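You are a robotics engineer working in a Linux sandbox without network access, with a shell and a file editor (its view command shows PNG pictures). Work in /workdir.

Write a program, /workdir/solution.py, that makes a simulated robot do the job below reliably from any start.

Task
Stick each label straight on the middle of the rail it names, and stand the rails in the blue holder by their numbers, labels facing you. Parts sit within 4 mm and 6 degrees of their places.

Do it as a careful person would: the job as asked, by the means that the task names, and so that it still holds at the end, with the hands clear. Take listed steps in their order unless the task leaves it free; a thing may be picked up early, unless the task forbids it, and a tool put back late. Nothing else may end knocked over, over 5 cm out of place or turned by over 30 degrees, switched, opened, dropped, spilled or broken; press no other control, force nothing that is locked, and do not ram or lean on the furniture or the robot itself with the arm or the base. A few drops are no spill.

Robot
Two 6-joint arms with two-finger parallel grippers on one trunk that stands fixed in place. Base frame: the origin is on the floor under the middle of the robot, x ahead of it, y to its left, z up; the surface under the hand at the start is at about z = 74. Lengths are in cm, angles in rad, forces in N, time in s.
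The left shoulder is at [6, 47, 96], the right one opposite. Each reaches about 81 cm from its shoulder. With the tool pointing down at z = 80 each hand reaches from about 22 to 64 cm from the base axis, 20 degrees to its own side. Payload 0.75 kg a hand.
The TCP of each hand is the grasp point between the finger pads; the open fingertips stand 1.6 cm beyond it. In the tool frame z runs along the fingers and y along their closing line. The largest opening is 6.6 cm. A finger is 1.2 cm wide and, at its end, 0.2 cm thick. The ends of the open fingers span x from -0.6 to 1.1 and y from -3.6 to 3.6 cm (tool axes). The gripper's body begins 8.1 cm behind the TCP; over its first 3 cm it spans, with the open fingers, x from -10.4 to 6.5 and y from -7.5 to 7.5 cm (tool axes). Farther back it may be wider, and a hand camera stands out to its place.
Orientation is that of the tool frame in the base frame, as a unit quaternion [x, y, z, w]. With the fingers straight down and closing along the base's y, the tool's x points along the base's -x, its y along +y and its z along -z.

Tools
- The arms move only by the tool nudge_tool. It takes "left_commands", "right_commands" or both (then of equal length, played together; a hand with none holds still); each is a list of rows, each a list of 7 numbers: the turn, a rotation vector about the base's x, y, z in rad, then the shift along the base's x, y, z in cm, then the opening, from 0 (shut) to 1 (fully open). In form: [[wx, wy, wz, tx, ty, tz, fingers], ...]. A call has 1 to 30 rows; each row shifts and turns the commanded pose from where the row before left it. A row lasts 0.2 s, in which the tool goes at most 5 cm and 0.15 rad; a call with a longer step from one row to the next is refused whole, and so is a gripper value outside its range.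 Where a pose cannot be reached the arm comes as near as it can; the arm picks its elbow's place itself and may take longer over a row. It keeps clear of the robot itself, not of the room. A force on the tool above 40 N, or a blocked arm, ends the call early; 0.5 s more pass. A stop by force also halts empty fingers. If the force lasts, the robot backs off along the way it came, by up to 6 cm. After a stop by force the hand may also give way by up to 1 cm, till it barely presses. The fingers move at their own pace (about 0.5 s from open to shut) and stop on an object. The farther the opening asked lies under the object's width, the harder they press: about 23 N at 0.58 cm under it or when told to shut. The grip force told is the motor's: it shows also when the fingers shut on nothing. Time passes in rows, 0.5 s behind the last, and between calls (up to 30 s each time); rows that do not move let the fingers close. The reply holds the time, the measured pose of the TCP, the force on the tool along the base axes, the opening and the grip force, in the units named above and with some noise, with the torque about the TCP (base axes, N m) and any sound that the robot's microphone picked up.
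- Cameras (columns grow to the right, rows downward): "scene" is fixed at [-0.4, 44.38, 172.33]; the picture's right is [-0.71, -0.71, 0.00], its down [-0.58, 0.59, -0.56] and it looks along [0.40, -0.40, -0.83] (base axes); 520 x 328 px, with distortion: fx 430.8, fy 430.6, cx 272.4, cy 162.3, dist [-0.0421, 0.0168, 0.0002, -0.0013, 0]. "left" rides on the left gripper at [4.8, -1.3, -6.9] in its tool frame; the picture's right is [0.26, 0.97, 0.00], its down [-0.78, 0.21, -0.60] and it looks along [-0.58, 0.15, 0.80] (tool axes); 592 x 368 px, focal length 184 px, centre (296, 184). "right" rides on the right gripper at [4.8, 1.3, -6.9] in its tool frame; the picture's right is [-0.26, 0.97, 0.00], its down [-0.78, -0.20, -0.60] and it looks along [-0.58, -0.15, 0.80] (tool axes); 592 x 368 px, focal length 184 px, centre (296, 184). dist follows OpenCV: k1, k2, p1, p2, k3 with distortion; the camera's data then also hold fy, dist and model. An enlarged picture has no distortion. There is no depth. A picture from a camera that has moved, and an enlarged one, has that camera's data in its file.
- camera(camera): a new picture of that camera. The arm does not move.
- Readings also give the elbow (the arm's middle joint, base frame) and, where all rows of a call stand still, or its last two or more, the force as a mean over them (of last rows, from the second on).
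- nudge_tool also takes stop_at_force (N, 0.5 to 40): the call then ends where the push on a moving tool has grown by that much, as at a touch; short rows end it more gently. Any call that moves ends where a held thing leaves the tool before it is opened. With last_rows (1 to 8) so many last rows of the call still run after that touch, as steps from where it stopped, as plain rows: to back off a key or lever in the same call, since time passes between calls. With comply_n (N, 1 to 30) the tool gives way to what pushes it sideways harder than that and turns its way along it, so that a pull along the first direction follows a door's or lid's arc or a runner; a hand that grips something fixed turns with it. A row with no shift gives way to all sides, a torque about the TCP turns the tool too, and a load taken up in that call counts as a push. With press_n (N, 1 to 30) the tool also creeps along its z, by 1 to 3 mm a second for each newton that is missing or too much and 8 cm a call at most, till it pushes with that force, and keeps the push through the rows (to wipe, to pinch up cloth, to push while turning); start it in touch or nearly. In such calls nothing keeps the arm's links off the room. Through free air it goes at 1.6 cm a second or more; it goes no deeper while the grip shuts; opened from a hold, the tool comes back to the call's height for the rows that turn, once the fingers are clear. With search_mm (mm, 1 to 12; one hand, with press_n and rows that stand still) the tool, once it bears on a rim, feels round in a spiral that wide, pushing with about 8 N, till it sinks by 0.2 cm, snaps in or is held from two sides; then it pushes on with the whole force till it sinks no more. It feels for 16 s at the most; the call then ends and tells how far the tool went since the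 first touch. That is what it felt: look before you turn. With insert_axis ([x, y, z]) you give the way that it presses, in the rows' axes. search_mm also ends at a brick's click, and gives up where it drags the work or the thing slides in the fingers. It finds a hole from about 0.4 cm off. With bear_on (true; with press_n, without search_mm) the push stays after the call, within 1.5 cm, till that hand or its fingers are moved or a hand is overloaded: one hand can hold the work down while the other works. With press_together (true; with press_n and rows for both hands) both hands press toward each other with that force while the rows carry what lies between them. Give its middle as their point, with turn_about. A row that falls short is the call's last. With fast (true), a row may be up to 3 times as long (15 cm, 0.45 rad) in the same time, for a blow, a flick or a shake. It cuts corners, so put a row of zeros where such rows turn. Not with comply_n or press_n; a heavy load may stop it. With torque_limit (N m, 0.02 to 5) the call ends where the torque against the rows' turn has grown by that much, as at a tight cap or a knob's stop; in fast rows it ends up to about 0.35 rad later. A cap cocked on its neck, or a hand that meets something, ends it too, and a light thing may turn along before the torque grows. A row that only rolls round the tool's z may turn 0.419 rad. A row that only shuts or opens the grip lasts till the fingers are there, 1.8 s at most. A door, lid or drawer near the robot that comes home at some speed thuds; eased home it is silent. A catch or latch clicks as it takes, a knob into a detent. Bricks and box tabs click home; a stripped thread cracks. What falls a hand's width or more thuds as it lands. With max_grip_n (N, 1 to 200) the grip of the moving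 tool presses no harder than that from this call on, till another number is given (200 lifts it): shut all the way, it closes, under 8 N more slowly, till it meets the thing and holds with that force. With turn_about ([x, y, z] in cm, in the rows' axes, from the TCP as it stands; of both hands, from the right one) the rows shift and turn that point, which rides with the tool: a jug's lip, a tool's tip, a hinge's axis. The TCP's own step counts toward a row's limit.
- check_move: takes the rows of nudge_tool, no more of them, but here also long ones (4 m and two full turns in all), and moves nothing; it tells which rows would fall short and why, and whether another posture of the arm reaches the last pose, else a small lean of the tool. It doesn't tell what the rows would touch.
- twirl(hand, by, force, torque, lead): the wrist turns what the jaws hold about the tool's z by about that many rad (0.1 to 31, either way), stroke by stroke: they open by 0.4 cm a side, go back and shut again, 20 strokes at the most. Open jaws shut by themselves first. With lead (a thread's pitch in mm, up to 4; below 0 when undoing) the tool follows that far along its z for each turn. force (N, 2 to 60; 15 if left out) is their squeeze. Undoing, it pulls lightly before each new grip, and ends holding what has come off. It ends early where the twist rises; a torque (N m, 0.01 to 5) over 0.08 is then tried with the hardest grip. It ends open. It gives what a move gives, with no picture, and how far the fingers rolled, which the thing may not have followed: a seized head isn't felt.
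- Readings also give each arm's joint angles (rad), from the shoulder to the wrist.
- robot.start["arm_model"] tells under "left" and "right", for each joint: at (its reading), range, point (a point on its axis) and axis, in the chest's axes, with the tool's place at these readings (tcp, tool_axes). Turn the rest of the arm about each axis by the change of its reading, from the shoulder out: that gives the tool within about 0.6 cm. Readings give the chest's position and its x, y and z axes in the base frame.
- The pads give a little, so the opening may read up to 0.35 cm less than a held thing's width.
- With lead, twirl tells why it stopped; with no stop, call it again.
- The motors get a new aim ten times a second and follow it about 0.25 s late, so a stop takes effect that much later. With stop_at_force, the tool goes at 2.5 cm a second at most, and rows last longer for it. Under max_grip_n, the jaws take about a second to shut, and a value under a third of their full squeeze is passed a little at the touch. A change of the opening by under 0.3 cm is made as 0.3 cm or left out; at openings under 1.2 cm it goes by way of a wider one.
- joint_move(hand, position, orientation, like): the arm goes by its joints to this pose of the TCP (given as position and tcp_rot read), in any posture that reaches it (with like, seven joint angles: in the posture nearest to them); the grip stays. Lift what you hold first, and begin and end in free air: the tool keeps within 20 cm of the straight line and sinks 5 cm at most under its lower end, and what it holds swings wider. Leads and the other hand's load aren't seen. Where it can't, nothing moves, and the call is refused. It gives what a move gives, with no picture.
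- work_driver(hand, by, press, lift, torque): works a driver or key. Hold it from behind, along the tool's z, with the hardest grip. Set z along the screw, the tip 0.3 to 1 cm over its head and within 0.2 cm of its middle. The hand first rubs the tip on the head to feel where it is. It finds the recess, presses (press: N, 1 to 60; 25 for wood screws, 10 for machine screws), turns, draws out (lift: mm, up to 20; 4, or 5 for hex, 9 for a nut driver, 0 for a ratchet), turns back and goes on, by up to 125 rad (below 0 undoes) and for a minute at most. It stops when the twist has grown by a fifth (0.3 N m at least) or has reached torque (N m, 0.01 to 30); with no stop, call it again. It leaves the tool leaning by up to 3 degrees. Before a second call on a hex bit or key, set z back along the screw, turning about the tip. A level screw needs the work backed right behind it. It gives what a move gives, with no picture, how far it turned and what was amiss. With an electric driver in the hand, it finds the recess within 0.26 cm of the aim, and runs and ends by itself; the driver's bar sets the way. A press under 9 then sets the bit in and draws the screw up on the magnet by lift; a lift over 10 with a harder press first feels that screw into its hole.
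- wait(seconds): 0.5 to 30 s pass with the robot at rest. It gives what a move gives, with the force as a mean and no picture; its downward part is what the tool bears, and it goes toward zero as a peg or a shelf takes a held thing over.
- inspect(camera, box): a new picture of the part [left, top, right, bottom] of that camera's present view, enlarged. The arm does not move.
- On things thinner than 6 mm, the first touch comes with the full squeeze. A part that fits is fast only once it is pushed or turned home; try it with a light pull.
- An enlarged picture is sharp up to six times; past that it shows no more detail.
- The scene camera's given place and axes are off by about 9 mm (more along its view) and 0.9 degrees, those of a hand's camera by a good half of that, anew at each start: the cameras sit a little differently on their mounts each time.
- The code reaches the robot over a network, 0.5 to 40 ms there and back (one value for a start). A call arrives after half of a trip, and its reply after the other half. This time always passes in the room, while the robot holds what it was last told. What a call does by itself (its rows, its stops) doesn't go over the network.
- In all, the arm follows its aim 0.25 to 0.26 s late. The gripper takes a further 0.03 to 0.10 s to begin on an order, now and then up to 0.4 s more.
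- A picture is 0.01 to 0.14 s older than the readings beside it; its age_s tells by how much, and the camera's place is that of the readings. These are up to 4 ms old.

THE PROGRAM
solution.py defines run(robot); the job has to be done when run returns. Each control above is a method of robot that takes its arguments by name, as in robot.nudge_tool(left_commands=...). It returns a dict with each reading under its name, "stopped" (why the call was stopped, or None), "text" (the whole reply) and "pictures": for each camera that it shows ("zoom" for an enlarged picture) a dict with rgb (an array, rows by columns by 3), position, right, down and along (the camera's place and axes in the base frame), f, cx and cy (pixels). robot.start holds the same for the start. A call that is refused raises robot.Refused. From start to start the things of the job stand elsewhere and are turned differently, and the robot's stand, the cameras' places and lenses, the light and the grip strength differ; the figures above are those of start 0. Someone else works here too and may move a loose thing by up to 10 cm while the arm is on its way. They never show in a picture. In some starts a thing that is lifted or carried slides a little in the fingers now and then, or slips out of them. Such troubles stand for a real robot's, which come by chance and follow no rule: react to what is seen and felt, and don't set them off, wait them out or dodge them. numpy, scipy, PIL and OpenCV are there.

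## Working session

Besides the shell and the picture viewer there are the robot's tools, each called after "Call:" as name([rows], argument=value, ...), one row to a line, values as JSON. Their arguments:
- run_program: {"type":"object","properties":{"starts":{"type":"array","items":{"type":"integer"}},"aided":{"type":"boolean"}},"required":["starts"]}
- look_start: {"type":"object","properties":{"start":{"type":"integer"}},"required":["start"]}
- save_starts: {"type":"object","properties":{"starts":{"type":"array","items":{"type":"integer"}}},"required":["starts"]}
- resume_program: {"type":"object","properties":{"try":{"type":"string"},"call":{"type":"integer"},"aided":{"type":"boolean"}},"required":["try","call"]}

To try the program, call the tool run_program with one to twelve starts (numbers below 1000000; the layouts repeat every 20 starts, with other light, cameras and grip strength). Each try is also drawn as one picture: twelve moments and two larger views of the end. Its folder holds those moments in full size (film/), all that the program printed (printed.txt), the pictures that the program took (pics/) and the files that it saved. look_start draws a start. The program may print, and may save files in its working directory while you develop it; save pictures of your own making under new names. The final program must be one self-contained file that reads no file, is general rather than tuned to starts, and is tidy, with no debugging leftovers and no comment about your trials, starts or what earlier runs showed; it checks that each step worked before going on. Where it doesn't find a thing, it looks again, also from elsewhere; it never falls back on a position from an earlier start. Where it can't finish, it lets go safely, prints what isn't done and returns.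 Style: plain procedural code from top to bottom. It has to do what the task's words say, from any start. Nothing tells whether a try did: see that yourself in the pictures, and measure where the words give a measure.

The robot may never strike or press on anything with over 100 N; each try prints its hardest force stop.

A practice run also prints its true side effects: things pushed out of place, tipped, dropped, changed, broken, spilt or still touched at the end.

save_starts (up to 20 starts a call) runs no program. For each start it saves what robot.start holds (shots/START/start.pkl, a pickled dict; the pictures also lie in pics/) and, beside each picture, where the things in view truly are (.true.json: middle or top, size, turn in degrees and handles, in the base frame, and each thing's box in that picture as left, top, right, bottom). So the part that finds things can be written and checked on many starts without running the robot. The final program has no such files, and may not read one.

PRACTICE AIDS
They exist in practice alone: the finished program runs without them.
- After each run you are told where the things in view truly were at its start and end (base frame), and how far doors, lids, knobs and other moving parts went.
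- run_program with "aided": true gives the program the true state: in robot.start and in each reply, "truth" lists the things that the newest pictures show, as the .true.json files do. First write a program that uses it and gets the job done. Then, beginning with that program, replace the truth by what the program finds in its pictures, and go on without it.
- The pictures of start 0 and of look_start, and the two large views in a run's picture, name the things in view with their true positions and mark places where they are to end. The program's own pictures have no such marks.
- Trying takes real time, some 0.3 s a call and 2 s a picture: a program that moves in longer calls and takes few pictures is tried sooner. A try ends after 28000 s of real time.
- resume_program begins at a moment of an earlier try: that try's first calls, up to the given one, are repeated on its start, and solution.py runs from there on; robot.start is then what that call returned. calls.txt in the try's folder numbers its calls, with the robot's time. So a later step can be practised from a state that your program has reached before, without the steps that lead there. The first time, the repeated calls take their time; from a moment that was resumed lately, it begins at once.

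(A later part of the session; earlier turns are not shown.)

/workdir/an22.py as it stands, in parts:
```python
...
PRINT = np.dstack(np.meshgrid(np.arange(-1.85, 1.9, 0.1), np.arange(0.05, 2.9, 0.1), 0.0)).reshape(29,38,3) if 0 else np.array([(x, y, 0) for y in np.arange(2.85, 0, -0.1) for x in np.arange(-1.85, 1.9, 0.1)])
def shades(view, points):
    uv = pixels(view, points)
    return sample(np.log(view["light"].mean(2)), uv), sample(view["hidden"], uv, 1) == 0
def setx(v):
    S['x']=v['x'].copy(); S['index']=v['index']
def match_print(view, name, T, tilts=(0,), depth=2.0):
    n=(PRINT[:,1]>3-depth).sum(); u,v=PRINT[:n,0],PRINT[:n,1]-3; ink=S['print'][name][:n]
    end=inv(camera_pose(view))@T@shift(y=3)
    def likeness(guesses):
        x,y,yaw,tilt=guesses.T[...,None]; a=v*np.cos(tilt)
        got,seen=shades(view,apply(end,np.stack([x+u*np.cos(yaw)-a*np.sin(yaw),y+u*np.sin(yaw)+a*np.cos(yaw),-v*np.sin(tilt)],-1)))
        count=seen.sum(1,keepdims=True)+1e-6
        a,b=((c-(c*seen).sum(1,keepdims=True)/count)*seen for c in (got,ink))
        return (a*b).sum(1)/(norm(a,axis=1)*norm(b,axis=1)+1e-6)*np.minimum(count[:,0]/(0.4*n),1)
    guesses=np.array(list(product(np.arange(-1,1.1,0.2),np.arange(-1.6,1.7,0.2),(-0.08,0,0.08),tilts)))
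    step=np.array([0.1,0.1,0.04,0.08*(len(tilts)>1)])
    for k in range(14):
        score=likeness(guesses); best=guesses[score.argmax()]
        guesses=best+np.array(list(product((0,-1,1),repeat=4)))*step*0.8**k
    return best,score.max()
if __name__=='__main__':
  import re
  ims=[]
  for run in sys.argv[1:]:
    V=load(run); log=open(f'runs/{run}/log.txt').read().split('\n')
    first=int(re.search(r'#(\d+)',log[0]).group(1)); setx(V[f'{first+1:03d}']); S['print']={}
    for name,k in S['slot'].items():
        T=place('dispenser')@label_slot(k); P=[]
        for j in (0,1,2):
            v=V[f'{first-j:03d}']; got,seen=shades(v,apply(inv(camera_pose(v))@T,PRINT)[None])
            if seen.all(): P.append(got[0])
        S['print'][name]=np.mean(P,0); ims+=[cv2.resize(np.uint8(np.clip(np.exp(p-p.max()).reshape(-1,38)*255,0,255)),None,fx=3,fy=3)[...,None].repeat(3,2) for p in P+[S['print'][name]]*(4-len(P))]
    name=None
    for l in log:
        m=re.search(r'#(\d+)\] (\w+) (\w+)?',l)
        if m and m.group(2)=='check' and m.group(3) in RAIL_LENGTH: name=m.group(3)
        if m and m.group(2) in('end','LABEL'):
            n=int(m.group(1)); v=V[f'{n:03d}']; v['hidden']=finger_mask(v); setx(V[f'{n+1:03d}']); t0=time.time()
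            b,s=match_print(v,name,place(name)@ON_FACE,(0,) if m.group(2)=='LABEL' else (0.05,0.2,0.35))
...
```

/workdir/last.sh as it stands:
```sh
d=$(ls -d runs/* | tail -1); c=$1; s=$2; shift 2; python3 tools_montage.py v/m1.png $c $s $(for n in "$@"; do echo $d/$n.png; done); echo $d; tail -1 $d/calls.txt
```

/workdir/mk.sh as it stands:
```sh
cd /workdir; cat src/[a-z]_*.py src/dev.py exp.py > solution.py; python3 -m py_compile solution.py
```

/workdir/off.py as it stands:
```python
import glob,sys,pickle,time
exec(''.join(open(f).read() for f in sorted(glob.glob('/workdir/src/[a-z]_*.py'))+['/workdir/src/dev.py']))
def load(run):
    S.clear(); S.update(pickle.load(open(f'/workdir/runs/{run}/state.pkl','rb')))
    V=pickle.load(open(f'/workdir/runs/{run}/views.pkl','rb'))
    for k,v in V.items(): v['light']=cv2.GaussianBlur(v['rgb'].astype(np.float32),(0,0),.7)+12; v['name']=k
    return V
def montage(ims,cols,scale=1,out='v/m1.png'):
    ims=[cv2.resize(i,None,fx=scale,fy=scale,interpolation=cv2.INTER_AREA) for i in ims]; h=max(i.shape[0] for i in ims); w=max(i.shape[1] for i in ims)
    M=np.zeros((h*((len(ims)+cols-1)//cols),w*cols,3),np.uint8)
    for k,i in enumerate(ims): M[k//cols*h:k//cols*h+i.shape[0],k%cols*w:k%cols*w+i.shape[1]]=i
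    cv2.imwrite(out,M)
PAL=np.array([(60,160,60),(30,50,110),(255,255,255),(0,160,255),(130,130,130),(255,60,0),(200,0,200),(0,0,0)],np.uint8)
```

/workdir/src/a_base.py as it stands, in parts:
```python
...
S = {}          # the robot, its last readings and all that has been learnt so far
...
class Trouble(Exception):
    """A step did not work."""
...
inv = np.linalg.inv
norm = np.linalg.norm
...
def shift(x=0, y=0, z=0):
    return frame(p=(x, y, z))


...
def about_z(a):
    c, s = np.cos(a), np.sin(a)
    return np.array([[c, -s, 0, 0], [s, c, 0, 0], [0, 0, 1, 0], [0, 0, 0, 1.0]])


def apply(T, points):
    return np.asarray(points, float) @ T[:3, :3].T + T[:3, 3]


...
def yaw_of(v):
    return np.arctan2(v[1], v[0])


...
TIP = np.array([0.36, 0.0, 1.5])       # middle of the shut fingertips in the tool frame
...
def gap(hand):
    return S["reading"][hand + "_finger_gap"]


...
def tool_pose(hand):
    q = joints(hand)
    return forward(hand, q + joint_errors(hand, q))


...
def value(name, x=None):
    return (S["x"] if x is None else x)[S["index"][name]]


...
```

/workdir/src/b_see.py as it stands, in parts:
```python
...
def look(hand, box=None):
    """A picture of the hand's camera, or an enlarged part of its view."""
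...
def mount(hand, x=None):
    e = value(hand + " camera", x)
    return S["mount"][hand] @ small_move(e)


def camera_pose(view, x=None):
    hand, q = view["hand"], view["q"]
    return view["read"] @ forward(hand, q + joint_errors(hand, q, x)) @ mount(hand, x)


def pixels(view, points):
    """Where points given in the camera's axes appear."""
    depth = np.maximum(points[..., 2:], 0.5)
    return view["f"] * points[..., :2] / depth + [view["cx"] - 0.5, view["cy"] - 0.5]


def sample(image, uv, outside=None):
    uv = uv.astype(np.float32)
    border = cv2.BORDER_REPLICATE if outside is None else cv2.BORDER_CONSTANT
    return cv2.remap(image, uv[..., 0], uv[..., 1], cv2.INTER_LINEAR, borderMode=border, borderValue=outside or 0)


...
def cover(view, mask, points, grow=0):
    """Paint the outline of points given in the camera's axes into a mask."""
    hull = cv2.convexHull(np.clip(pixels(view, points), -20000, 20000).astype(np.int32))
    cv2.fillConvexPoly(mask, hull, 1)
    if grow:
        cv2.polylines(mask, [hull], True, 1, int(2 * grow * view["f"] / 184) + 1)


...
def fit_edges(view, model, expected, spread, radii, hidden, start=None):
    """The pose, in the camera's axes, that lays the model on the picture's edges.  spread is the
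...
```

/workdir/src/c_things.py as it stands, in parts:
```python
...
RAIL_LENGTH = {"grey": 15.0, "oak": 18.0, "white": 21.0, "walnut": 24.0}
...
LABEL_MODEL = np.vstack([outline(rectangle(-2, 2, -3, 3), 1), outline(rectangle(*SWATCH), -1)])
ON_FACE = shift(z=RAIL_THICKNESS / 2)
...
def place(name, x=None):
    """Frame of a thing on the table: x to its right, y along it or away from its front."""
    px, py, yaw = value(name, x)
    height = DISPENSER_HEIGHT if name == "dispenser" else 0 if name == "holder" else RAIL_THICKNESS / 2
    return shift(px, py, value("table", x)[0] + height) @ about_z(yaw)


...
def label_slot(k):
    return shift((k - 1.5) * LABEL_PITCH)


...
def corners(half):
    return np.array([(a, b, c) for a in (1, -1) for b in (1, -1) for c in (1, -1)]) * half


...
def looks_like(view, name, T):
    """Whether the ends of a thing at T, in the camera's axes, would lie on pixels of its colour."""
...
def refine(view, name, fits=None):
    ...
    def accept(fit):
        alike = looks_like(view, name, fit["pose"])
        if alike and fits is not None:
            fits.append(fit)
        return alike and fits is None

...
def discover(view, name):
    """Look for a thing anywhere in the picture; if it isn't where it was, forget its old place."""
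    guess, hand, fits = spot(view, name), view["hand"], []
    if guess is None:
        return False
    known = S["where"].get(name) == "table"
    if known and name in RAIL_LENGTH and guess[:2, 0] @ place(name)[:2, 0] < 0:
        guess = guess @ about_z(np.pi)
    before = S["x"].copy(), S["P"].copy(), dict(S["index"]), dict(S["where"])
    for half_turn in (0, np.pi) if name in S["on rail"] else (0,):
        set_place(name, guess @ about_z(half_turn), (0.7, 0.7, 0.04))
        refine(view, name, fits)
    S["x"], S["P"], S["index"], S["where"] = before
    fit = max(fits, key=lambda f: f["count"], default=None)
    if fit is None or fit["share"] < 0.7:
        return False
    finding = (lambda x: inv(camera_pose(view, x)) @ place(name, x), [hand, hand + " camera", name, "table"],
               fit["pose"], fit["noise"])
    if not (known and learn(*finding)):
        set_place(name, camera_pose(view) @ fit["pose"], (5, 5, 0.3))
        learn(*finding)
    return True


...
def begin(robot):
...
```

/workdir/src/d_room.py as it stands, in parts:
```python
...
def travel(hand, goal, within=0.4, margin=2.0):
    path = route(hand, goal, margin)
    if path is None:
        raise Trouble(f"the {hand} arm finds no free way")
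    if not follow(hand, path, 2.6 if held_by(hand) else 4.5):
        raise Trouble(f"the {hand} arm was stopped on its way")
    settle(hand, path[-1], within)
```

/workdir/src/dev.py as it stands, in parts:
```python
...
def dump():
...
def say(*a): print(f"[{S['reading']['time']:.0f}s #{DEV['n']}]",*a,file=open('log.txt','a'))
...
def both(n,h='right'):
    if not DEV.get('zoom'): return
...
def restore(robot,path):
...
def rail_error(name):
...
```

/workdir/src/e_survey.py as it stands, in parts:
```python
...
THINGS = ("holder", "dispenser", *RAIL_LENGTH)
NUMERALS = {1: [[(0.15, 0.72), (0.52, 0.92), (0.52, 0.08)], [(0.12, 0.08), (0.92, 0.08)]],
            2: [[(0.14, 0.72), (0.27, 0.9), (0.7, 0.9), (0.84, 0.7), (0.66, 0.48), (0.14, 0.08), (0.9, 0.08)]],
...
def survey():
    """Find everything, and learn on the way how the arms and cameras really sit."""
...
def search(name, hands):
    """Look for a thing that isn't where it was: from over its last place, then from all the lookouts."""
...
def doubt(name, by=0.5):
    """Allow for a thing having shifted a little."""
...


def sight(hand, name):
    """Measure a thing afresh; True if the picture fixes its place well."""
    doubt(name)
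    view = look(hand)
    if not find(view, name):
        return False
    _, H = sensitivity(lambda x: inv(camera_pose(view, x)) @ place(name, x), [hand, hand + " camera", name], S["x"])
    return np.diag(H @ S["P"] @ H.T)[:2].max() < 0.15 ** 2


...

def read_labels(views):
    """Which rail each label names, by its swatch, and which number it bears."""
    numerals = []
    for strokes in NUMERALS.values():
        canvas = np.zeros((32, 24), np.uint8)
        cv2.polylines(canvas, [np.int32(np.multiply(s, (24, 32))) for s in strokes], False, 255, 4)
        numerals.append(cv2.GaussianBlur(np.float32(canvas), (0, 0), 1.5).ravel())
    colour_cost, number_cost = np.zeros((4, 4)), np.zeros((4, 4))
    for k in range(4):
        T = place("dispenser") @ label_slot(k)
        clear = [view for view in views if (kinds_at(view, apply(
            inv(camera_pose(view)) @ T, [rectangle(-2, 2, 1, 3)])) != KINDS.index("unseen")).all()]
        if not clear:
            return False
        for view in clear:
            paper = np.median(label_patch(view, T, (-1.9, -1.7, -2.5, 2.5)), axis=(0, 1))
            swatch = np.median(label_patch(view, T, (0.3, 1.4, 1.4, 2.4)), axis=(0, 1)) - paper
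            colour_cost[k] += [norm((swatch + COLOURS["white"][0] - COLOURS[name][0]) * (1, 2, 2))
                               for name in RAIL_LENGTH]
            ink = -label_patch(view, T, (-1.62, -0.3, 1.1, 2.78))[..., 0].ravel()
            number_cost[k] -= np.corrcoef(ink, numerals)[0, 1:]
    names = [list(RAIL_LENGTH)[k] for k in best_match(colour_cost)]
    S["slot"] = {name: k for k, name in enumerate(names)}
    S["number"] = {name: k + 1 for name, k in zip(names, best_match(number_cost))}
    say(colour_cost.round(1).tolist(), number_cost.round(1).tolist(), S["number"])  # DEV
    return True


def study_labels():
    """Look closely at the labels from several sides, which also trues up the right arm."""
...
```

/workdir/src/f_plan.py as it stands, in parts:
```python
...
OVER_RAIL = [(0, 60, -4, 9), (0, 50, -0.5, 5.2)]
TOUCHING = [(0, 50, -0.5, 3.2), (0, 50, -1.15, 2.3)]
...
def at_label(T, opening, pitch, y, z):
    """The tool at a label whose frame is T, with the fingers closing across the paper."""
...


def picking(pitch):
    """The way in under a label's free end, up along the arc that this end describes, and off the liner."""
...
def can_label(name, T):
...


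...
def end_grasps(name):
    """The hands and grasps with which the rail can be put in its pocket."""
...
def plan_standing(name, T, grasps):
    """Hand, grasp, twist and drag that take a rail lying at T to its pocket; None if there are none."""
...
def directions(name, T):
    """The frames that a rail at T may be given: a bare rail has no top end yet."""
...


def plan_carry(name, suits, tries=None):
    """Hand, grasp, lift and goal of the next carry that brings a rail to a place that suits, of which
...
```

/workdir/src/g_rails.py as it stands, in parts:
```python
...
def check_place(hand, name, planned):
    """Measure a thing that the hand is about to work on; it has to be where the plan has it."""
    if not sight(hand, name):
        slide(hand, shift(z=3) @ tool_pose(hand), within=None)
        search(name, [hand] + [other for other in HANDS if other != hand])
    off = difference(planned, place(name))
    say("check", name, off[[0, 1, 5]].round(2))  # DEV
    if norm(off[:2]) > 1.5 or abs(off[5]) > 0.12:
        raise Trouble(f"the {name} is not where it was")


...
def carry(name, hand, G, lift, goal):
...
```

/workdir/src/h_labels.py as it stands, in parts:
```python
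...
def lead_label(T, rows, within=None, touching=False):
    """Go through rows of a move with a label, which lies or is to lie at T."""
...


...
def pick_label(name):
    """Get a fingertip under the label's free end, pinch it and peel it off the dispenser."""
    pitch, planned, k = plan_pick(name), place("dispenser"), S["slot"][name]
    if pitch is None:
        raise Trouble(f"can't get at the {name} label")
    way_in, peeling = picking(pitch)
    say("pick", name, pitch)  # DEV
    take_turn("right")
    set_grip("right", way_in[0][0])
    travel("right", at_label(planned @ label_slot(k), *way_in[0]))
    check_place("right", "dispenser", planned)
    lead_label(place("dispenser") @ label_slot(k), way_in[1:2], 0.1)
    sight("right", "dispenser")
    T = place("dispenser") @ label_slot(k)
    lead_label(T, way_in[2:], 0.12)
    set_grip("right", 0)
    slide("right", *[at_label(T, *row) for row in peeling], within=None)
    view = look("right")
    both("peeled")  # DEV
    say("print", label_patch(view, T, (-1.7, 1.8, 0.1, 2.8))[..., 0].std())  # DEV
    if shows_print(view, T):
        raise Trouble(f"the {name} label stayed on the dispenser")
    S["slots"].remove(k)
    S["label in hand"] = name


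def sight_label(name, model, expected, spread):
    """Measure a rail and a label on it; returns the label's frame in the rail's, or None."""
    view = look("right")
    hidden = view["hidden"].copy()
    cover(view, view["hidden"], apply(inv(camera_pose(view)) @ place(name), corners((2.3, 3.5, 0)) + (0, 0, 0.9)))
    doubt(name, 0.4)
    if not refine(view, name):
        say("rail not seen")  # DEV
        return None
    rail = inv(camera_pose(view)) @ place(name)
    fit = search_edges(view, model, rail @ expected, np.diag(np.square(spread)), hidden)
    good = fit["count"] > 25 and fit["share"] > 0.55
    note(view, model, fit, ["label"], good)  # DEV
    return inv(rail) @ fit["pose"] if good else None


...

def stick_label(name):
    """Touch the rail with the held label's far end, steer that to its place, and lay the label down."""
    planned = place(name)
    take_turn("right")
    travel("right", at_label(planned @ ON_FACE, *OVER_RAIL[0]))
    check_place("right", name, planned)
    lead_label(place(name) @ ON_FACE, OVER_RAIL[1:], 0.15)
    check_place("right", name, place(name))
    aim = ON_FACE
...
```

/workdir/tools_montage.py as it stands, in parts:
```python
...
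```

View /workdir/v/m1.png

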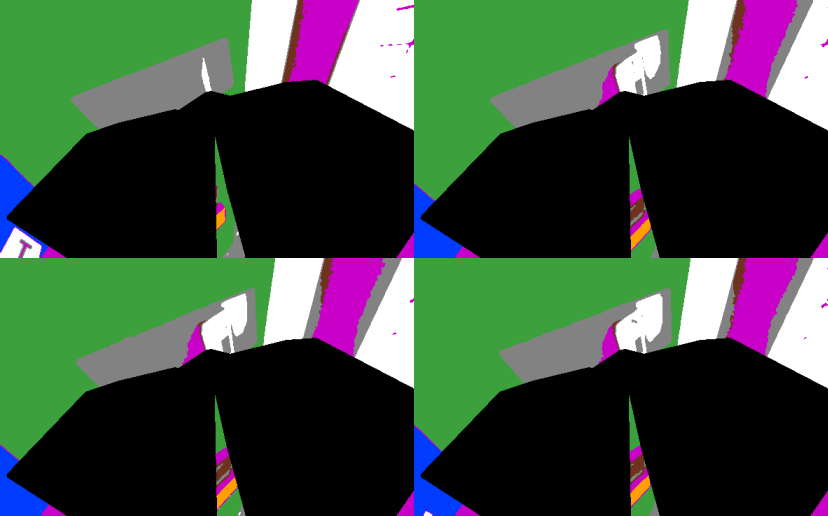

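```bash
cd /workdir && cp -r src src_old2 && python3 - <<'E'
import re
def sub(f,a,b):
    s=open(f).read(); assert s.count(a)==1,(f,a,s.count(a)); open(f,'w').write(s.replace(a,b))
sub('src/c_things.py','''        alike = looks_like(view, name, fit["pose"])
        if alike and fits is not None:''','''        alike = looks_like(view, name, fit["pose"]) or (
            fits is None and fit["share"] > 0.85 and np.diag(fit["noise"])[:2].max() < 0.2 ** 2)
        if alike and fits is not None:''')
sub('src/e_survey.py','''def sight(hand, name):
    """Measure a thing afresh; True if the picture fixes its place well."""
    doubt(name)
    view = look(hand)
''','''def sight(view, name):
    """Measure a thing afresh; True if the picture fixes its place well."""
    doubt(name)
    hand = view["hand"]
''')
sub('src/g_rails.py','sight(hand, name):\n        slide','sight(look(hand), name):\n        slide')
sub('src/e_survey.py','''def read_labels(views):
    """Which rail each label names, by its swatch, and which number it bears."""''','''def shades(view, points):
    """The lightness at points given in the camera's axes, and which of them are in sight."""
    uv = pixels(view, points)
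    return sample(np.log(view["light"].mean(2)), uv), sample(view["hidden"], uv, 1) == 0


def copy_print(view, T):
    """The print on the upper part of the label that lies at T."""
    spread = np.diag(np.square((0.2, 0.2, 0.02, 0.005, 0.005, 0.01)))
    seen = fit_edges(view, LABEL_MODEL, inv(camera_pose(view)) @ T, spread, (3, 2, 2), view["hidden"])["pose"]
    return shades(view, apply(seen, [PRINT]))[0][0]


def match_print(view, name, T, tilts=(0,)):
    """Find the upper end of a label that lies near T, and may rise behind that end.  Returns its
    x, y, turn and tilt from there, or None if it isn't seen."""
    end, across, back = inv(camera_pose(view)) @ T @ shift(y=3), PRINT[:, 0], PRINT[:, 1] - 3
    guesses = np.array(list(product(np.arange(-1, 1.1, 0.2), np.arange(-1.6, 1.7, 0.2), (-0.08, 0, 0.08), tilts)))
    steps = np.array(list(product((0, -1, 1), repeat=4))) * (0.1, 0.1, 0.04, 0.08 * (len(tilts) > 1))
    for k in range(14):
        x, y, yaw, tilt = guesses.T[..., None]
        c, s, along = np.cos(yaw), np.sin(yaw), back * np.cos(tilt)
        got, seen = shades(view, apply(end, np.dstack([x + c * across - s * along, y + s * across + c * along,
                                                       -back * np.sin(tilt)])))
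        share = seen.mean(1, keepdims=True) + 1e-6
        a, b = ((v - (v * seen).mean(1, keepdims=True) / share) * seen for v in (got, S["print"][name]))
        likeness = (a * b).sum(1) / np.maximum(norm(a, axis=1), 0.25 * norm(b, axis=1) + 1e-6) / (norm(b, axis=1) + 1e-6)
        likeness *= np.minimum(share[:, 0] / 0.35, 1)
        best = guesses[likeness.argmax()]
        guesses = best + steps * 0.8 ** k
    say("match", name, best[:2].round(2), np.degrees(best[2:]).round(1), likeness.max().round(2))  # DEV
    return best if likeness.max() > 0.75 else None


def read_labels(views):
    """Which rail each label names, by its swatch, and which number it bears."""''')
sub('src/e_survey.py','''    colour_cost, number_cost = np.zeros((4, 4)), np.zeros((4, 4))
''','''    colour_cost, number_cost, prints = np.zeros((4, 4)), np.zeros((4, 4)), []
''')
sub('src/e_survey.py','''            return False
        for view in clear:''','''            return False
        prints.append(np.mean([copy_print(view, T) for view in clear], axis=0))
        for view in clear:''')
sub('src/e_survey.py','''    S["slot"] = {name: k for k, name in enumerate(names)}
''','''    S["slot"], S["print"] = {name: k for k, name in enumerate(names)}, dict(zip(names, prints))
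''')
sub('src/e_survey.py','''NUMERALS = {1''','''PRINT = np.array([(x, y, 0) for y in np.arange(1.0, 2.9, 0.1) for x in np.arange(-1.85, 1.9, 0.1)])
NUMERALS = {1''')
s=open('src/h_labels.py').read()
a=s.index('def sight_label'); b=s.index('def stick_label')
s=s[:a]+'''def sight_label(name, tilts=(0,)):
    """Measure a rail and the label on it; returns how far the label's upper end is off its goal."""
    view = look("right")
    bare = dict(view, hidden=view["hidden"].copy())
    cover(bare, bare["hidden"], apply(inv(camera_pose(view)) @ place(name) @ ON_FACE, corners((2.3, 3.5, 0))))
    if not sight(bare, name):
        raise Trouble(f"can't see the {name} rail under its label")
    off = match_print(view, name, place(name) @ ON_FACE, tilts)
    say("   truth", rail_error(name))  # DEV
    if off is None:
        raise Trouble(f"can't see the {name} label")
    return off


'''+s[b:]
s=s.replace('sight("right", "dispenser")','sight(look("right"), "dispenser")')
open('src/h_labels.py','w').write(s)
E
cat > exp.py <<'E'
def run(robot):
    try:
        begin(robot); survey(); study_labels()
        name='grey'; grasps=end_grasps(name)
        both_=lambda T: can_label(name,T) and plan_standing(name,T,grasps)
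        carry(name,*plan_carry(name,both_,800))
        T=next(T for T in directions(name,place(name)) if both_(T)); value(name)[2]=yaw_of(T[:2,0])
        pick_label(name)
        travel("right", at_label(place(name) @ ON_FACE, *OVER_RAIL[0]))
        check_place("right", name, place(name))
        lead_label(place(name) @ ON_FACE, OVER_RAIL[1:], 0.15)
        check_place("right", name, place(name))
    finally: dump()
E
bash mk.sh
```

```text
(no output)
```

Call:
run_program(starts=[39], aided=true)

```text
start 39: the program ran to its end; ended at 158 s after 113 calls; force stops 0; side effects: lb label grey is still touched; picture: runs/029_start39/film.png
truly, at the start (base frame, cm): walnut rail middle [42.5, -0.7, 74.9], turned -94.0 degrees; walnut rail label middle [37.7, -57.9, 81.6], turned -65.0 degrees; white rail middle [45.5, 21.4, 74.9], turned 103.0 degrees; white rail label middle [32.6, -47.0, 81.6], turned -65.0 degrees; oak rail middle [38.1, 10.3, 74.9], turned -79.0 degrees; oak rail label middle [40.2, -63.3, 81.6], turned -65.0 degrees; grey rail middle [34.2, -15.5, 74.9], turned -130.0 degrees; grey rail label middle [35.1, -52.4, 81.6], turned -65.0 degrees
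truly, at the end (base frame, cm): walnut rail middle [42.5, -0.7, 74.9], turned -94.0 degrees; walnut rail label middle [37.7, -57.9, 81.5], turned -65.0 degrees; white rail middle [45.5, 21.4, 74.9], turned 103.0 degrees; white rail label middle [32.6, -47.0, 81.5], turned -65.0 degrees; oak rail middle [38.1, 10.3, 74.9], turned -79.0 degrees; oak rail label middle [40.2, -63.3, 81.5], turned -65.0 degrees; grey rail middle [37.9, -23.7, 74.9], turned -180.0 degrees; grey rail label middle [37.9, -24.7, 79.3], turned -180.0 degrees; part label dispenser middle [40.2, -53.4, 77.7], turned -65.0 degrees; labelling leaflet middle [75.5, -26.2, 87.3], turned -82.0 degrees
```

```bash
cd /workdir && cat > exp.py <<'E'
def run(robot):
    restore(robot,'029_start39'); name='grey'; TILTS=(0.05,0.2,0.35)
    def go(row,aim,within=None,tag=''):
        lead_label(place(name)@aim@ON_FACE,[row],within)
        off=sight_label(name,TILTS)
        tip=apply(inv(place(name)@ON_FACE)@tool_pose('right'),TIP-(0,gap('right')/2,0))
        say(tag,row,'tip',tip.round(2),'rail',place(name)[:2,3].round(2)); return off
    try:
        aim=np.eye(4)
        lead_label(place(name)@ON_FACE,TOUCHING[:1])
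        for k in range(4):
            off=go(TOUCHING[-1],aim,0.1)
            now=inv(place(name))@tool_pose('right')@inv(at_label(np.eye(4),*TOUCHING[-1]))
            aim=inv(shift(off[0],off[1]+3)@about_z(off[2])@shift(y=-3))@now
            aim=shift(*aim[:2,3])@about_z(yaw_of(aim[:2,0]))
            if norm(off[:2])<0.15: break
        say('aim',aim[:2,3])
        for row in [(0,50,-1.3,1.8),(0,50,-1.45,1.3),(0,50,-1.58,0.9),(0,50,-1.7,0.5),(0,50,-1.3,0.5),(0,50,-1.0,0.5),(0,50,-1.6,0.5),(0,50,-2.2,0.5),
                    (0,50,-1.9,1.3),(0,50,-1.5,2.0),(0,50,-1.15,2.3),(0,50,-1.45,1.3),(0,50,-1.7,0.5),
                    (0.8,55,-1.9,0.5),(1.6,70,-2.2,0.4),(2.4,85,-2.5,0.4),(3.2,100,-2.8,0.6),(3.2,100,-2.4,0.6),(3.2,100,-2.1,0.6),(3.2,100,-2.7,0.6),(3.2,100,-3.2,0.6)]:
            go(row,aim,0.15)
    finally: dump()
E
bash mk.sh; cat > lg.sh <<'E'
d=$(ls -d runs/* | tail -1); python3 - $d <<'P'
import sys,re
out=[]
for l in open(sys.argv[1]+'/log.txt'):
    l=re.sub(r"\('rail true-est'.*'label',",'',l.rstrip()); t,r=l.split(']',1); r=re.sub(r' +',' ',r)
    if out and out[-1][0]==t.split('#')[1]: out[-1][1]+=' |'+r
    else: out.append([t.split('#')[1],r])
for n,r in out: print('#'+n,r[:230])
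P
cat $d/printed.txt | head -20
E
```

```text
(no output)
```

Call:
resume_program(try="029_start39", call=113, aided=true)

```text
start 39: the program ran to its end; ended at 252 s after 128 calls; force stops 0; side effects: lb label grey is still touched; picture: runs/030_start39/film.png
truly, at the start (base frame, cm): walnut rail middle [42.5, -0.7, 74.9], turned -94.0 degrees; walnut rail label middle [37.7, -57.9, 81.6], turned -65.0 degrees; white rail middle [45.5, 21.4, 74.9], turned 103.0 degrees; white rail label middle [32.6, -47.0, 81.6], turned -65.0 degrees; oak rail middle [38.1, 10.3, 74.9], turned -79.0 degrees; oak rail label middle [40.2, -63.3, 81.6], turned -65.0 degrees; grey rail middle [34.2, -15.5, 74.9], turned -130.0 degrees; grey rail label middle [35.1, -52.4, 81.6], turned -65.0 degrees
truly, at the end (base frame, cm): walnut rail middle [42.5, -0.7, 74.9], turned -94.0 degrees; walnut rail label middle [37.7, -57.9, 81.5], turned -65.0 degrees; white rail middle [45.5, 21.4, 74.9], turned 103.0 degrees; white rail label middle [32.6, -47.0, 81.5], turned -65.0 degrees; oak rail middle [38.1, 10.3, 74.9], turned -79.0 degrees; oak rail label middle [40.2, -63.3, 81.5], turned -65.0 degrees; grey rail middle [38.2, -22.5, 74.9], turned 179.0 degrees; grey rail label middle [38.2, -22.3, 75.8], turned 179.0 degrees; part label dispenser middle [40.2, -53.4, 77.7], turned -65.0 degrees; labelling leaflet middle [75.5, -26.2, 87.3], turned -82.0 degrees
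```

```bash
cd /workdir && bash lg.sh
```

```text
#1  match grey [-0.07 0.4 ] [-0.1 12.3] 0.96 | truth [-0.1, 0.8, 2.4]) | (0, 50, -1.15, 2.3) tip [-0.01 -1.14 2.24] rail [ 38.1 -23.65]
#2  match grey [-0.01 -0.01] [-0.1 12. ] 0.96 | truth [0.0, 0.4, 2.4]) | (0, 50, -1.15, 2.3) tip [ 0.05 -1.63 2.24] rail [ 38.09 -23.67] | aim [ 0.063 -0.468]
#3  match grey [ 0.06 -0.02] [-0.2 4.7] 0.96 | truth [0.1, 0.3, 2.2]) | (0, 50, -1.3, 1.8) tip [ 0.14 -1.77 1.76] rail [ 38.1 -23.69]
#4  match grey [ 0.06 -0.02] [-0.2 5. ] 0.96 | truth [0.1, 0.3, 2.0]) | (0, 50, -1.45, 1.3) tip [ 0.13 -1.83 1.33] rail [ 38.15 -23.62]
#5  match grey [0.06 0.02] [ 0.2 -1.4] 0.95 | truth [0.1, 0.2, 1.8]) | (0, 50, -1.58, 0.9) tip [ 0.14 -1.91 0.93] rail [ 38.14 -23.45]
#6  match grey [0.05 0.07] [ 0. -0.4] 0.95 | truth [0.0, 0.1, 1.7]) | (0, 50, -1.7, 0.5) tip [ 0.09 -2.08 0.68] rail [ 38.32 -23.16]
#7  match grey [0.05 0.03] [ 0.2 -0.6] 0.95 | truth [0.0, 0.0, 1.6]) | (0, 50, -1.3, 0.5) tip [ 0.18 -2.37 0.3 ] rail [ 38.25 -23.58]
#8  match grey [0.07 0.07] [ 0. -1.1] 0.95 | truth [0.1, 0.2, 1.7]) | (0, 50, -1.0, 0.5) tip [ 0.11 -2.28 0.46] rail [ 38.15 -24.35]
#9  match grey [ 0.04 -0. ] [ 0.2 -1.1] 0.96 | truth [0.1, -0.0, 1.7]) | (0, 50, -1.6, 0.5) tip [ 0.07 -2.16 0.54] rail [ 38.18 -24.34]
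#10  match grey [0.05 0.03] [ 0. -0.8] 0.95 | truth [0.1, -0.0, 1.4]) | (0, 50, -2.2, 0.5) tip [ 0.07 -2.32 0.36] rail [ 38.34 -24.05]
#11  match grey [-0.02 0.2 ] [ 0.2 -1.7] 0.95 | truth [0.0, 0.3, 1.9]) | (0, 50, -1.9, 1.3) tip [ 0.07 -1.68 1.25] rail [ 38.24 -23.32]
#12  match grey [0.13 0.03] [-0. 9.1] 0.96 | truth [0.1, 0.4, 2.3]) | (0, 50, -1.5, 2.0) tip [ 0.24 -1.61 2.07] rail [ 38.41 -22.85]
#13  match grey [ 0.05 -0.15] [-0.1 14.1] 0.96 | truth [-0.0, 0.2, 2.4]) | (0, 50, -1.15, 2.3) tip [ 0.16 -1.67 2.33] rail [ 38.4 -22.84]
#14  match grey [ 0.01 -0.06] [-0.2 -1.9] 0.96 | truth [0.1, 0.1, 1.9]) | (0, 50, -1.45, 1.3) tip [ 0.09 -1.94 1.25] rail [ 38.36 -22.93]
#15  match grey [ 0.01 -0.05] [-0.1 -1.3] 0.95 | truth [0.0, 0.0, 1.5]) | (0, 50, -1.7, 0.5) tip [ 0.05 -2.18 0.56] rail [ 38.53 -22.77]
#16  match grey [-0. -0.06] [ 0.1 -0.8] 0.95 | truth [0.0, -0.1, 1.5]) | (0.8, 55, -1.9, 0.5) tip [ 0.04 -2.49 0.35] rail [ 38.38 -22.99]
#17  match grey [ 0.03 -0.05] [ 0.2 -3.5] 0.93 | truth [0.1, 0.0, 1.5]) | (1.6, 70, -2.2, 0.4) tip [ 0.09 -2.57 0.32] rail [ 38.28 -22.89]
#18  match grey [0.01 0.09] [ 0.4 -2. ] 0.93 | truth [0.0, 0.0, 1.4]) | (2.4, 85, -2.5, 0.4) tip [ 0.03 -2.67 0.48] rail [ 38.2 -22.6]
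#19  match grey [ 0.01 -0.21] [ 0. -0.4] 0.92 | truth [0.0, -0.1, 0.9]) | (3.2, 100, -2.8, 0.6) tip [ 0.07 -3.68 0.7 ] rail [ 38.23 -22.96]
#20  match grey [ 0.01 -0.18] [-0.6 2.3] 0.92 | truth [0.0, -0.1, 0.9]) | (3.2, 100, -2.4, 0.6) tip [-0. -2.85 0.67] rail [ 38.22 -22.88]
#21  match grey [-0. -0.18] [-0.7 3.8] 0.93 | truth [0.0, -0.1, 0.9]) | (3.2, 100, -2.1, 0.6) tip [ 0.09 -2.67 0.77] rail [ 38.23 -22.9 ]
#22  match grey [-0. -0.18] [-0.6 3.2] 0.92 | truth [0.0, -0.1, 0.9]) | (3.2, 100, -2.7, 0.6) tip [ 0.15 -3. 0.64] rail [ 38.28 -22.82]
#23  match grey [ 0.01 -0.29] [-0.4 0.9] 0.92 | truth [0.0, -0.2, 0.9]) | (3.2, 100, -3.2, 0.6) tip [ 0.1 -3.56 0.65] rail [ 38.34 -22.77]
```

```bash
cd /workdir && cat > an24.py <<'E'
from off import *
import re
def setx(v): S['x']=v['x'].copy(); S['index']=v['index']
for run in sys.argv[1:]:
    V=load(run); log=open(f'runs/{run}/log.txt').read().split('\n'); name=None; on=0
    for l in log:
        m=re.search(r'#(\d+)\] (\w+) (\w+)?',l)
        if m and m.group(2)=='check' and m.group(3) in RAIL_LENGTH: name=m.group(3)
        if m and m.group(2)=='aim': print(name,l); on=1
        if m and m.group(2)=='LABEL': print('   ',l[:50]); on=0
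        if m and m.group(2)=='end' and on:
            n=int(m.group(1)); v=V[f'{n:03d}']; setx(V[f'{n+1:03d}'])
            tool=camera_pose(v)@inv(mount('right')); tip=apply(inv(place(name)@ON_FACE)@tool,TIP-(0,v['gap']/2,0))
            print('   ',n,'tip',tip.round(2),re.sub(r"\('rail true-est', \[[^\]]*\],",'T',l.split(']',1)[1]))
E
python3 an24.py 028_start20 028_start22 | cut -c1-170; grep truth runs/030_start39/log.txt | cut -c1-100 | tail -9
```

```text
grey [149s #29] aim [-0.08  0.19] -0.2
    30 tip [-0.2  -1.73  0.89]  end [-0.13 -0.47  0.12] [-4.7  0.1 -0.8] T [33.7, -11.0], 'label', [-0.1, -0.01, 1.9])
    31 tip [-0.04 -2.17  0.45]  end [-0.07 -0.18  0.06] [-3.3  0.4 -0.5] T [33.7, -11.1], 'label', [-0.01, 0.1, 1.7])
    32 tip [-0.11 -1.96  0.7 ]  end [-0.11  0.61 -0.14] [-4.3 -1.4 -0.7] T [33.7, -11.0], 'label', [-0.06, 0.8, 1.8])
    [178s #34] LABEL grey [-0.14  0.53] 0.2 ('rail tru
oak [351s #61] aim [-0.08 -0.31] 3.0
    62 tip [-0.11 -2.    1.1 ]  end [-0.13 -0.22  0.09] [ 1.4 -2.7 -0.3] T [26.4, -8.8], 'label', [0.0, 0.0, 1.8])
    63 tip [ 0.11 -2.73  0.58]  end [-0.1  -0.31  0.08] [0.8 0.8 1.3] T [26.4, -9.0], 'label', [0.0, -0.2, 1.6])
    64 tip [-0.09 -2.46  0.79]  end [-0.18  0.38 -0.09] [-3.4 -1.2 -0.4] T [26.3, -8.9], 'label', [-0.2, 0.5, 1.7])
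    [379s #66] LABEL oak [-0.13  0.32] 0.6 ('rail true
white [574s #94] aim [-0.09 -0.63] -0.5
    95 tip [-0.3  -2.7   1.27]  end [-0.21 -0.81  0.22] [-0.7 -2.4 -2.2] T [26.3, -9.2], 'label', [-0.3, -0.4, 1.7])
    [600s #99] LABEL white [-0.26 -0.74] -1.0 ('rail t
walnut [792s #126] aim [0.11 0.25] -0.2
    127 tip [ 0.08 -1.61  1.11]  end [-0.05 -0.31  0.12] [-5.4 -0.6 -0.8] T [26.8, -9.2], 'label', [-0.1, 0.1, 2.0])
    128 tip [-0.06 -1.72  0.48]  end [-0.11  0.52 -0.08] [-12.9  -0.5  -1.3] T [26.7, -9.1], 'label', [-0.2, 0.5, 1.8])
    [820s #131] LABEL walnut [-0.1  0.3] -1.3 ('rail t
grey [190s #37] aim [ 0.09 -0.22] 1.1
    38 tip [ 0.18 -1.73  0.93]  end [ 0.17  0.41 -0.05] [-8.1 -3.5 -3.7] T [32.7, -23.7], 'label', [0.1, 0.3, 1.8])
    39 tip [ 0.44 -2.13  0.58]  end [0.29 0.1  0.01] [-0.3 -1.3 -0.1] T [32.7, -23.5], 'label', [-0.0, 0.2, 1.6])
    40 tip [ 0.18 -2.45  0.72]  end [-0.   -0.06  0.02] [-1.6 -0.3  0.8] T [33.0, -23.1], 'label', [-0.0, 0.4, 2.0])
    [219s #42] LABEL grey [-0.02  0.24] 0.4 ('rail tru
oak [340s #64] aim [ 0.06 -0.33] 2.3
    65 tip [ 0.2  -2.06  0.91]  end [-0.01 -0.42  0.11] [ 0.1 -1.   0.9] T [32.7, -23.8], 'label', [0.1, 0.0, 1.7])
    66 tip [ 0.2  -2.59  0.42]  end [ 0.01 -0.29  0.07] [ 0.7 -0.8  1.1] T [32.8, -23.9], 'label', [0.1, -0.1, 1.6])
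    67 tip [ 0.21 -2.87  0.52]  end [-0.05 -0.23  0.05] [-0.9  0.7  1.4] T [32.9, -24.1], 'label', [0.1, 0.0, 1.7])
    [370s #69] LABEL oak [ 0.09 -0.3 ] 1.5 ('rail true
white [602s #105] aim [ 0.13 -0.26] 0.7
    106 tip [ 0.19 -1.68  0.81]  end [ 0.03 -0.06  0.05] [-4.  -2.5 -0.3] T [31.0, -21.1], 'label', [0.1, 0.3, 1.7])
    107 tip [ 0.09 -2.33  0.52]  end [ 0.06  0.17 -0.03] [ 1.2 -0.5  1.2] T [31.0, -20.9], 'label', [0.1, 0.2, 1.6])
    [630s #110] LABEL white [0.09 0.68] 0.7 ('rail tru
walnut [832s #140] aim [ 0.18 -0.39] 0.9
    141 tip [ 0.06 -2.09  1.04]  end [-0.22 -0.44  0.12] [-6.1 -0.2  0.3] T [32.6, -23.7], 'label', [-0.1, 0.1, 1.8])
    142 tip [ 0.06 -2.54  0.38]  end [-0.2  -0.24  0.07] [-1.3 -0.6  0.1] T [32.4, -23.7], 'label', [-0.2, -0.1, 1.5])
    143 tip [-0.04 -2.5   0.65]  end [-0.21 -0.11  0.02] [-2.1 -0.2  0.3] T [32.3, -23.5], 'label', [-0.1, 0.1, 1.7])
    [861s #145] LABEL walnut [-0.11 -0.28] 0.8 ('rail 
[222s #15]    truth ('rail true-est', [0.23, 0.03], [38.3, -22.8], 'label', [0.0, 0.0, 1.5])
[231s #16]    truth ('rail true-est', [0.18, 0.01], [38.2, -23.0], 'label', [0.0, -0.1, 1.5])
[235s #17]    truth ('rail true-est', [0.07, 0.01], [38.2, -22.9], 'label', [0.1, 0.0, 1.5])
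[237s #18]    truth ('rail true-est', [0.1, 0.1], [38.1, -22.7], 'label', [0.0, 0.0, 1.4])
[240s #19]    truth ('rail true-est', [0.14, -0.25], [38.1, -22.7], 'label', [0.0, -0.1, 0.9])
[243s #20]    truth ('rail true-est', [0.13, -0.18], [38.1, -22.7], 'label', [0.0, -0.1, 0.9])
[247s #21]    truth ('rail true-est', [0.14, -0.19], [38.1, -22.7], 'label', [0.0, -0.1, 0.9])
[249s #22]    truth ('rail true-est', [0.19, -0.21], [38.1, -22.6], 'label', [0.0, -0.1, 0.9])
[251s #23]    truth ('rail true-est', [0.15, -0.27], [38.2, -22.5], 'label', [0.0, -0.2, 0.9])
```

```bash
cd /workdir && cat > exp.py <<'E'
def run(robot):
    restore(robot,'029_start39'); name='grey'; TILTS=(0.05,0.2,0.35,0.5); DEV['zoom']=1
    def go(row,aim,within=None,tag='',touching=False):
        lead_label(place(name)@aim@ON_FACE,[row],within,touching)
        try: off=sight_label(name,TILTS)
        except Trouble as t: off=None; say(t)
        tip=apply(inv(place(name)@ON_FACE)@tool_pose('right'),TIP-(0,gap('right')/2,0))
        say(tag,row,'tip',tip.round(2),'rail',place(name)[:2,3].round(2),S['reading']['right_ft_force'][2]); both('x'); return off
    try:
        aim=shift(y=-0.45)
        lead_label(place(name)@aim@ON_FACE,[(0,70,1.5,6),(0,70,0.8,4.0)])
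        for row in [(0,85,0,3.2),(0,105,-0.3,2.8),(3.5,105,-0.8,2.4),(3.5,105,-1.3,1.6)]: go(row,aim,0.15)
        go((3.5,105,-1.5,0.6),aim,None,touching=True)
        go((3.5,105,-1.3,1.6),aim,0.15)
        go((3.5,105,-1.8,1.6),aim,0.15)
        go((3.5,105,-2.0,0.6),aim,None,touching=True)
    finally: dump()
E
bash mk.sh
```

```text
(no output)
```

Call:
resume_program(try="029_start39", call=113, aided=true)

```text
start 39: the program ran to its end; ended at 185 s after 49 calls; force stops 0; side effects: lb label grey is still touched; picture: runs/031_start39/film.png
truly, at the start (base frame, cm): walnut rail middle [42.5, -0.7, 74.9], turned -94.0 degrees; walnut rail label middle [37.7, -57.9, 81.6], turned -65.0 degrees; white rail middle [45.5, 21.4, 74.9], turned 103.0 degrees; white rail label middle [32.6, -47.0, 81.6], turned -65.0 degrees; oak rail middle [38.1, 10.3, 74.9], turned -79.0 degrees; oak rail label middle [40.2, -63.3, 81.6], turned -65.0 degrees; grey rail middle [34.2, -15.5, 74.9], turned -130.0 degrees; grey rail label middle [35.1, -52.4, 81.6], turned -65.0 degrees
truly, at the end (base frame, cm): walnut rail middle [42.5, -0.7, 74.9], turned -94.0 degrees; walnut rail label middle [37.7, -57.9, 81.5], turned -65.0 degrees; white rail middle [45.5, 21.4, 74.9], turned 103.0 degrees; white rail label middle [32.6, -47.0, 81.5], turned -65.0 degrees; oak rail middle [38.1, 10.3, 74.9], turned -79.0 degrees; oak rail label middle [40.2, -63.3, 81.5], turned -65.0 degrees; grey rail middle [38.2, -23.4, 74.9], turned 180.0 degrees; grey rail label middle [38.2, -24.5, 75.8], turned 179.0 degrees; part label dispenser middle [40.2, -53.4, 77.7], turned -65.0 degrees; labelling leaflet middle [75.5, -26.2, 87.3], turned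 -82.0 degrees
```

```bash
cd /workdir && bash lg.sh; bash last.sh 4 0.55 z01 z01s z02 z02s z03 z03s z04 z04s z05 z05s z06 z06s z07 z07s z08 z08s
```

```text
#1  match grey [-0.1 0.06] [ 0.2 12.6] 0.95 | truth [-0.2, 1.2, 2.9]) | (0, 85, 0, 3.2) tip [-0.09 -0.5 3.15] rail [ 38.06 -23.74] -4.0 | zoom 1 x
#2  match grey [ 0.03 -0.69] [-0.9 7.9] 0.89 | truth [0.1, 0.5, 2.7]) | (0, 105, -0.3, 2.8) tip [ 0.03 -0.86 2.86] rail [ 38.04 -23.83] -3.0 | zoom 2 x
#3  match grey [0.08 1.1 ] [-2.1 4. ] 0.93 | truth [0.0, 1.1, 0.9]) | (3.5, 105, -0.8, 2.4) tip [-0.02 -1.26 2.52] rail [ 38.06 -23.86] 1.9 | zoom 3 x
#4  match grey [0.08 1.1 ] [-2.1 3.7] 0.93 | truth [0.0, 1.1, 0.9]) | (3.5, 105, -1.3, 1.6) tip [ 0.02 -1.6 1.62] rail [ 38.07 -23.84] 3.7 | zoom 4 x
#5  match grey [0.1 1.06] [-3.5 5. ] 0.92 | truth [0.1, 1.1, 0.9]) | (3.5, 105, -1.5, 0.6) tip [-0.17 -1.82 1.03] rail [ 38.17 -23.75] 13.7 | zoom 5 x
#6  match grey [0.09 1.08] [-2.9 5.5] 0.93 | truth [0.1, 1.1, 0.9]) | (3.5, 105, -1.3, 1.6) tip [ 0.08 -1.63 1.54] rail [ 38.22 -23.7 ] -4.6 | zoom 6 x
#7  match grey [0.09 1.12] [-1.6 0.9] 0.93 | truth [0.1, 1.1, 0.9]) | (3.5, 105, -1.8, 1.6) tip [ 0.02 -2.3 1.58] rail [ 38.21 -23.71] 1.0 | zoom 7 x
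#8  match grey [0.09 1.1 ] [-2.5 2.7] 0.92 | truth [-0.0, 1.1, 0.9]) | (3.5, 105, -2.0, 0.6) tip [ 0.09 -2.27 0.98] rail [ 38.34 -23.58] 13.8 | zoom 8 x
runs/031_start39
162 185.4 s inspect
```

View /workdir/v/m1.png

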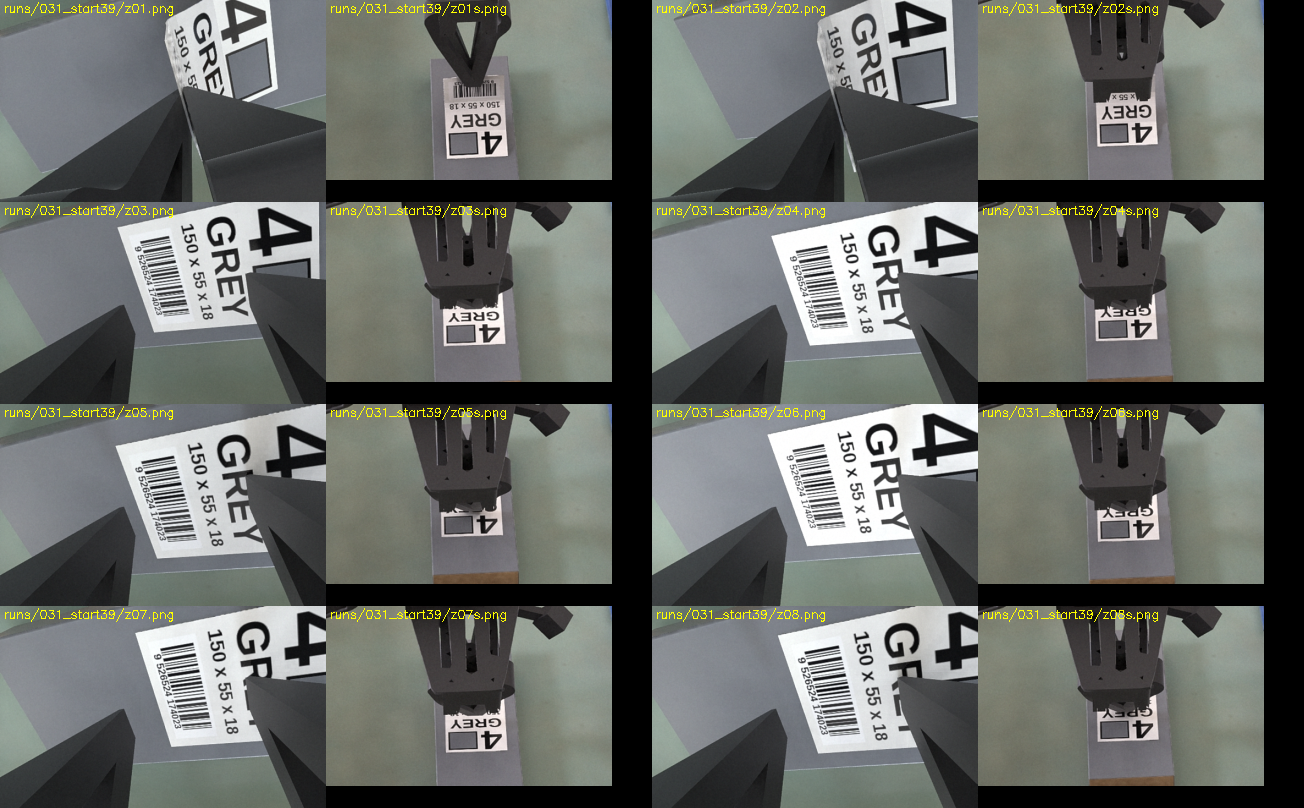

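```bash
cd /workdir && grep -E "#(5[7-9]|60|8[1-4])\]" runs/028_start21/log.txt | cut -c1-150; d=runs/028_start21; python3 tools_montage.py v/m1.png 3 0.8 $d/058.jpg $d/059.jpg $d/060.jpg $d/082.jpg $d/083.jpg $d/m2.png; cat > an25.py <<'E'
from off import *
V=load('028_start21')
def setx(v): S['x']=v['x'].copy(); S['index']=v['index']
for n,k in ((58,3),(59,3),(60,3),(82,2),(83,2),(84,2)):
    v=V[f'{n:03d}']; setx(V[f'{n+1:03d}']); tool=camera_pose(v)@inv(mount('right')); T=place('dispenser')@label_slot(k)
    print(n,'tip in label',apply(inv(T)@tool,TIP-(0,v['gap']/2,0)).round(2),'gap',v['gap'],'q',v['q'].round(2),'tcp',tool[:3,3].round(1),'wrist',apply(tool,(0,0,-20)).round(1),'z',tool[:3,2].round(2))
print(place('dispenser')[:3,3],np.degrees(value('dispenser')[2]),picking(65)[0][:2])
E
python3 an25.py
```

```text
[292s #57] check oak [-0.06 -0.08 -0.01]
[292s #57] pick oak 65
[308s #58] check dispenser [-0.04 -0.1   0.  ]
[348s #60] print 0.25926402
[348s #60] SETBACK the oak label stayed on the dispenser
[348s #60]   truth [[28.0, -23.9, 74.9], 180.0, 0]
[350s #60] pick oak 65
[587s #81] check walnut [-0.07 -0.34  0.  ]
[587s #81] pick walnut 70
[600s #82] check dispenser [ 0.03 -0.03  0.  ]
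[641s #84] print 0.44226518
[641s #84] SETBACK the walnut label stayed on the dispenser
[641s #84]   truth [[28.2, 2.7, 74.9], 0.0, 0]
[642s #84] pick walnut 70
58 tip in label [-0.42 -4.21  4.93] gap 3.69 q [-0.92 -0.77  2.86  0.35  0.69  0.93] tcp [ 19.6 -57.9  89. ] wrist [ 11.9 -54.6 107.1] z [ 0.39 -0.16 -0.91]
59 tip in label [-0.42 -4.22  4.94] gap 3.69 q [-0.92 -0.77  2.86  0.35  0.69  0.93] tcp [ 19.7 -57.9  89. ] wrist [ 11.9 -54.6 107.1] z [ 0.39 -0.16 -0.91]
60 tip in label [-0.47 -2.48  5.68] gap 0.0 q [-0.91 -0.77  2.86  0.35  0.69  0.94] tcp [ 19.7 -57.8  89. ] wrist [ 12.  -54.6 107.1] z [ 0.39 -0.16 -0.91]
82 tip in label [-0.11 -4.    4.3 ] gap 4.56 q [-0.28 -0.69  2.82 -0.07  0.66  1.84] tcp [ 22.8 -53.1  88.4] wrist [ 16.7 -50.  107.2] z [ 0.31 -0.15 -0.94]
83 tip in label [-0.13 -3.96  4.08] gap 4.56 q [-0.28 -0.68  2.83 -0.08  0.64  1.85] tcp [ 22.9 -53.   88.2] wrist [ 16.7 -50.  106.9] z [ 0.31 -0.15 -0.94]
84 tip in label [-0.04 -1.84  4.59] gap 0.0 q [-0.28 -0.67  2.83 -0.08  0.63  1.86] tcp [ 22.9 -53.1  87.9] wrist [ 16.8 -50.  106.7] z [ 0.3  -0.16 -0.94]
[ 26.396 -51.145  81.91 ] -115.41581962231669 [(np.float64(3.6676124538863726), 65, -4, 4), (np.float64(3.6676124538863726), 65, np.float64(-3.3619053906074403), np.float64(-0.72504622962932))]
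```

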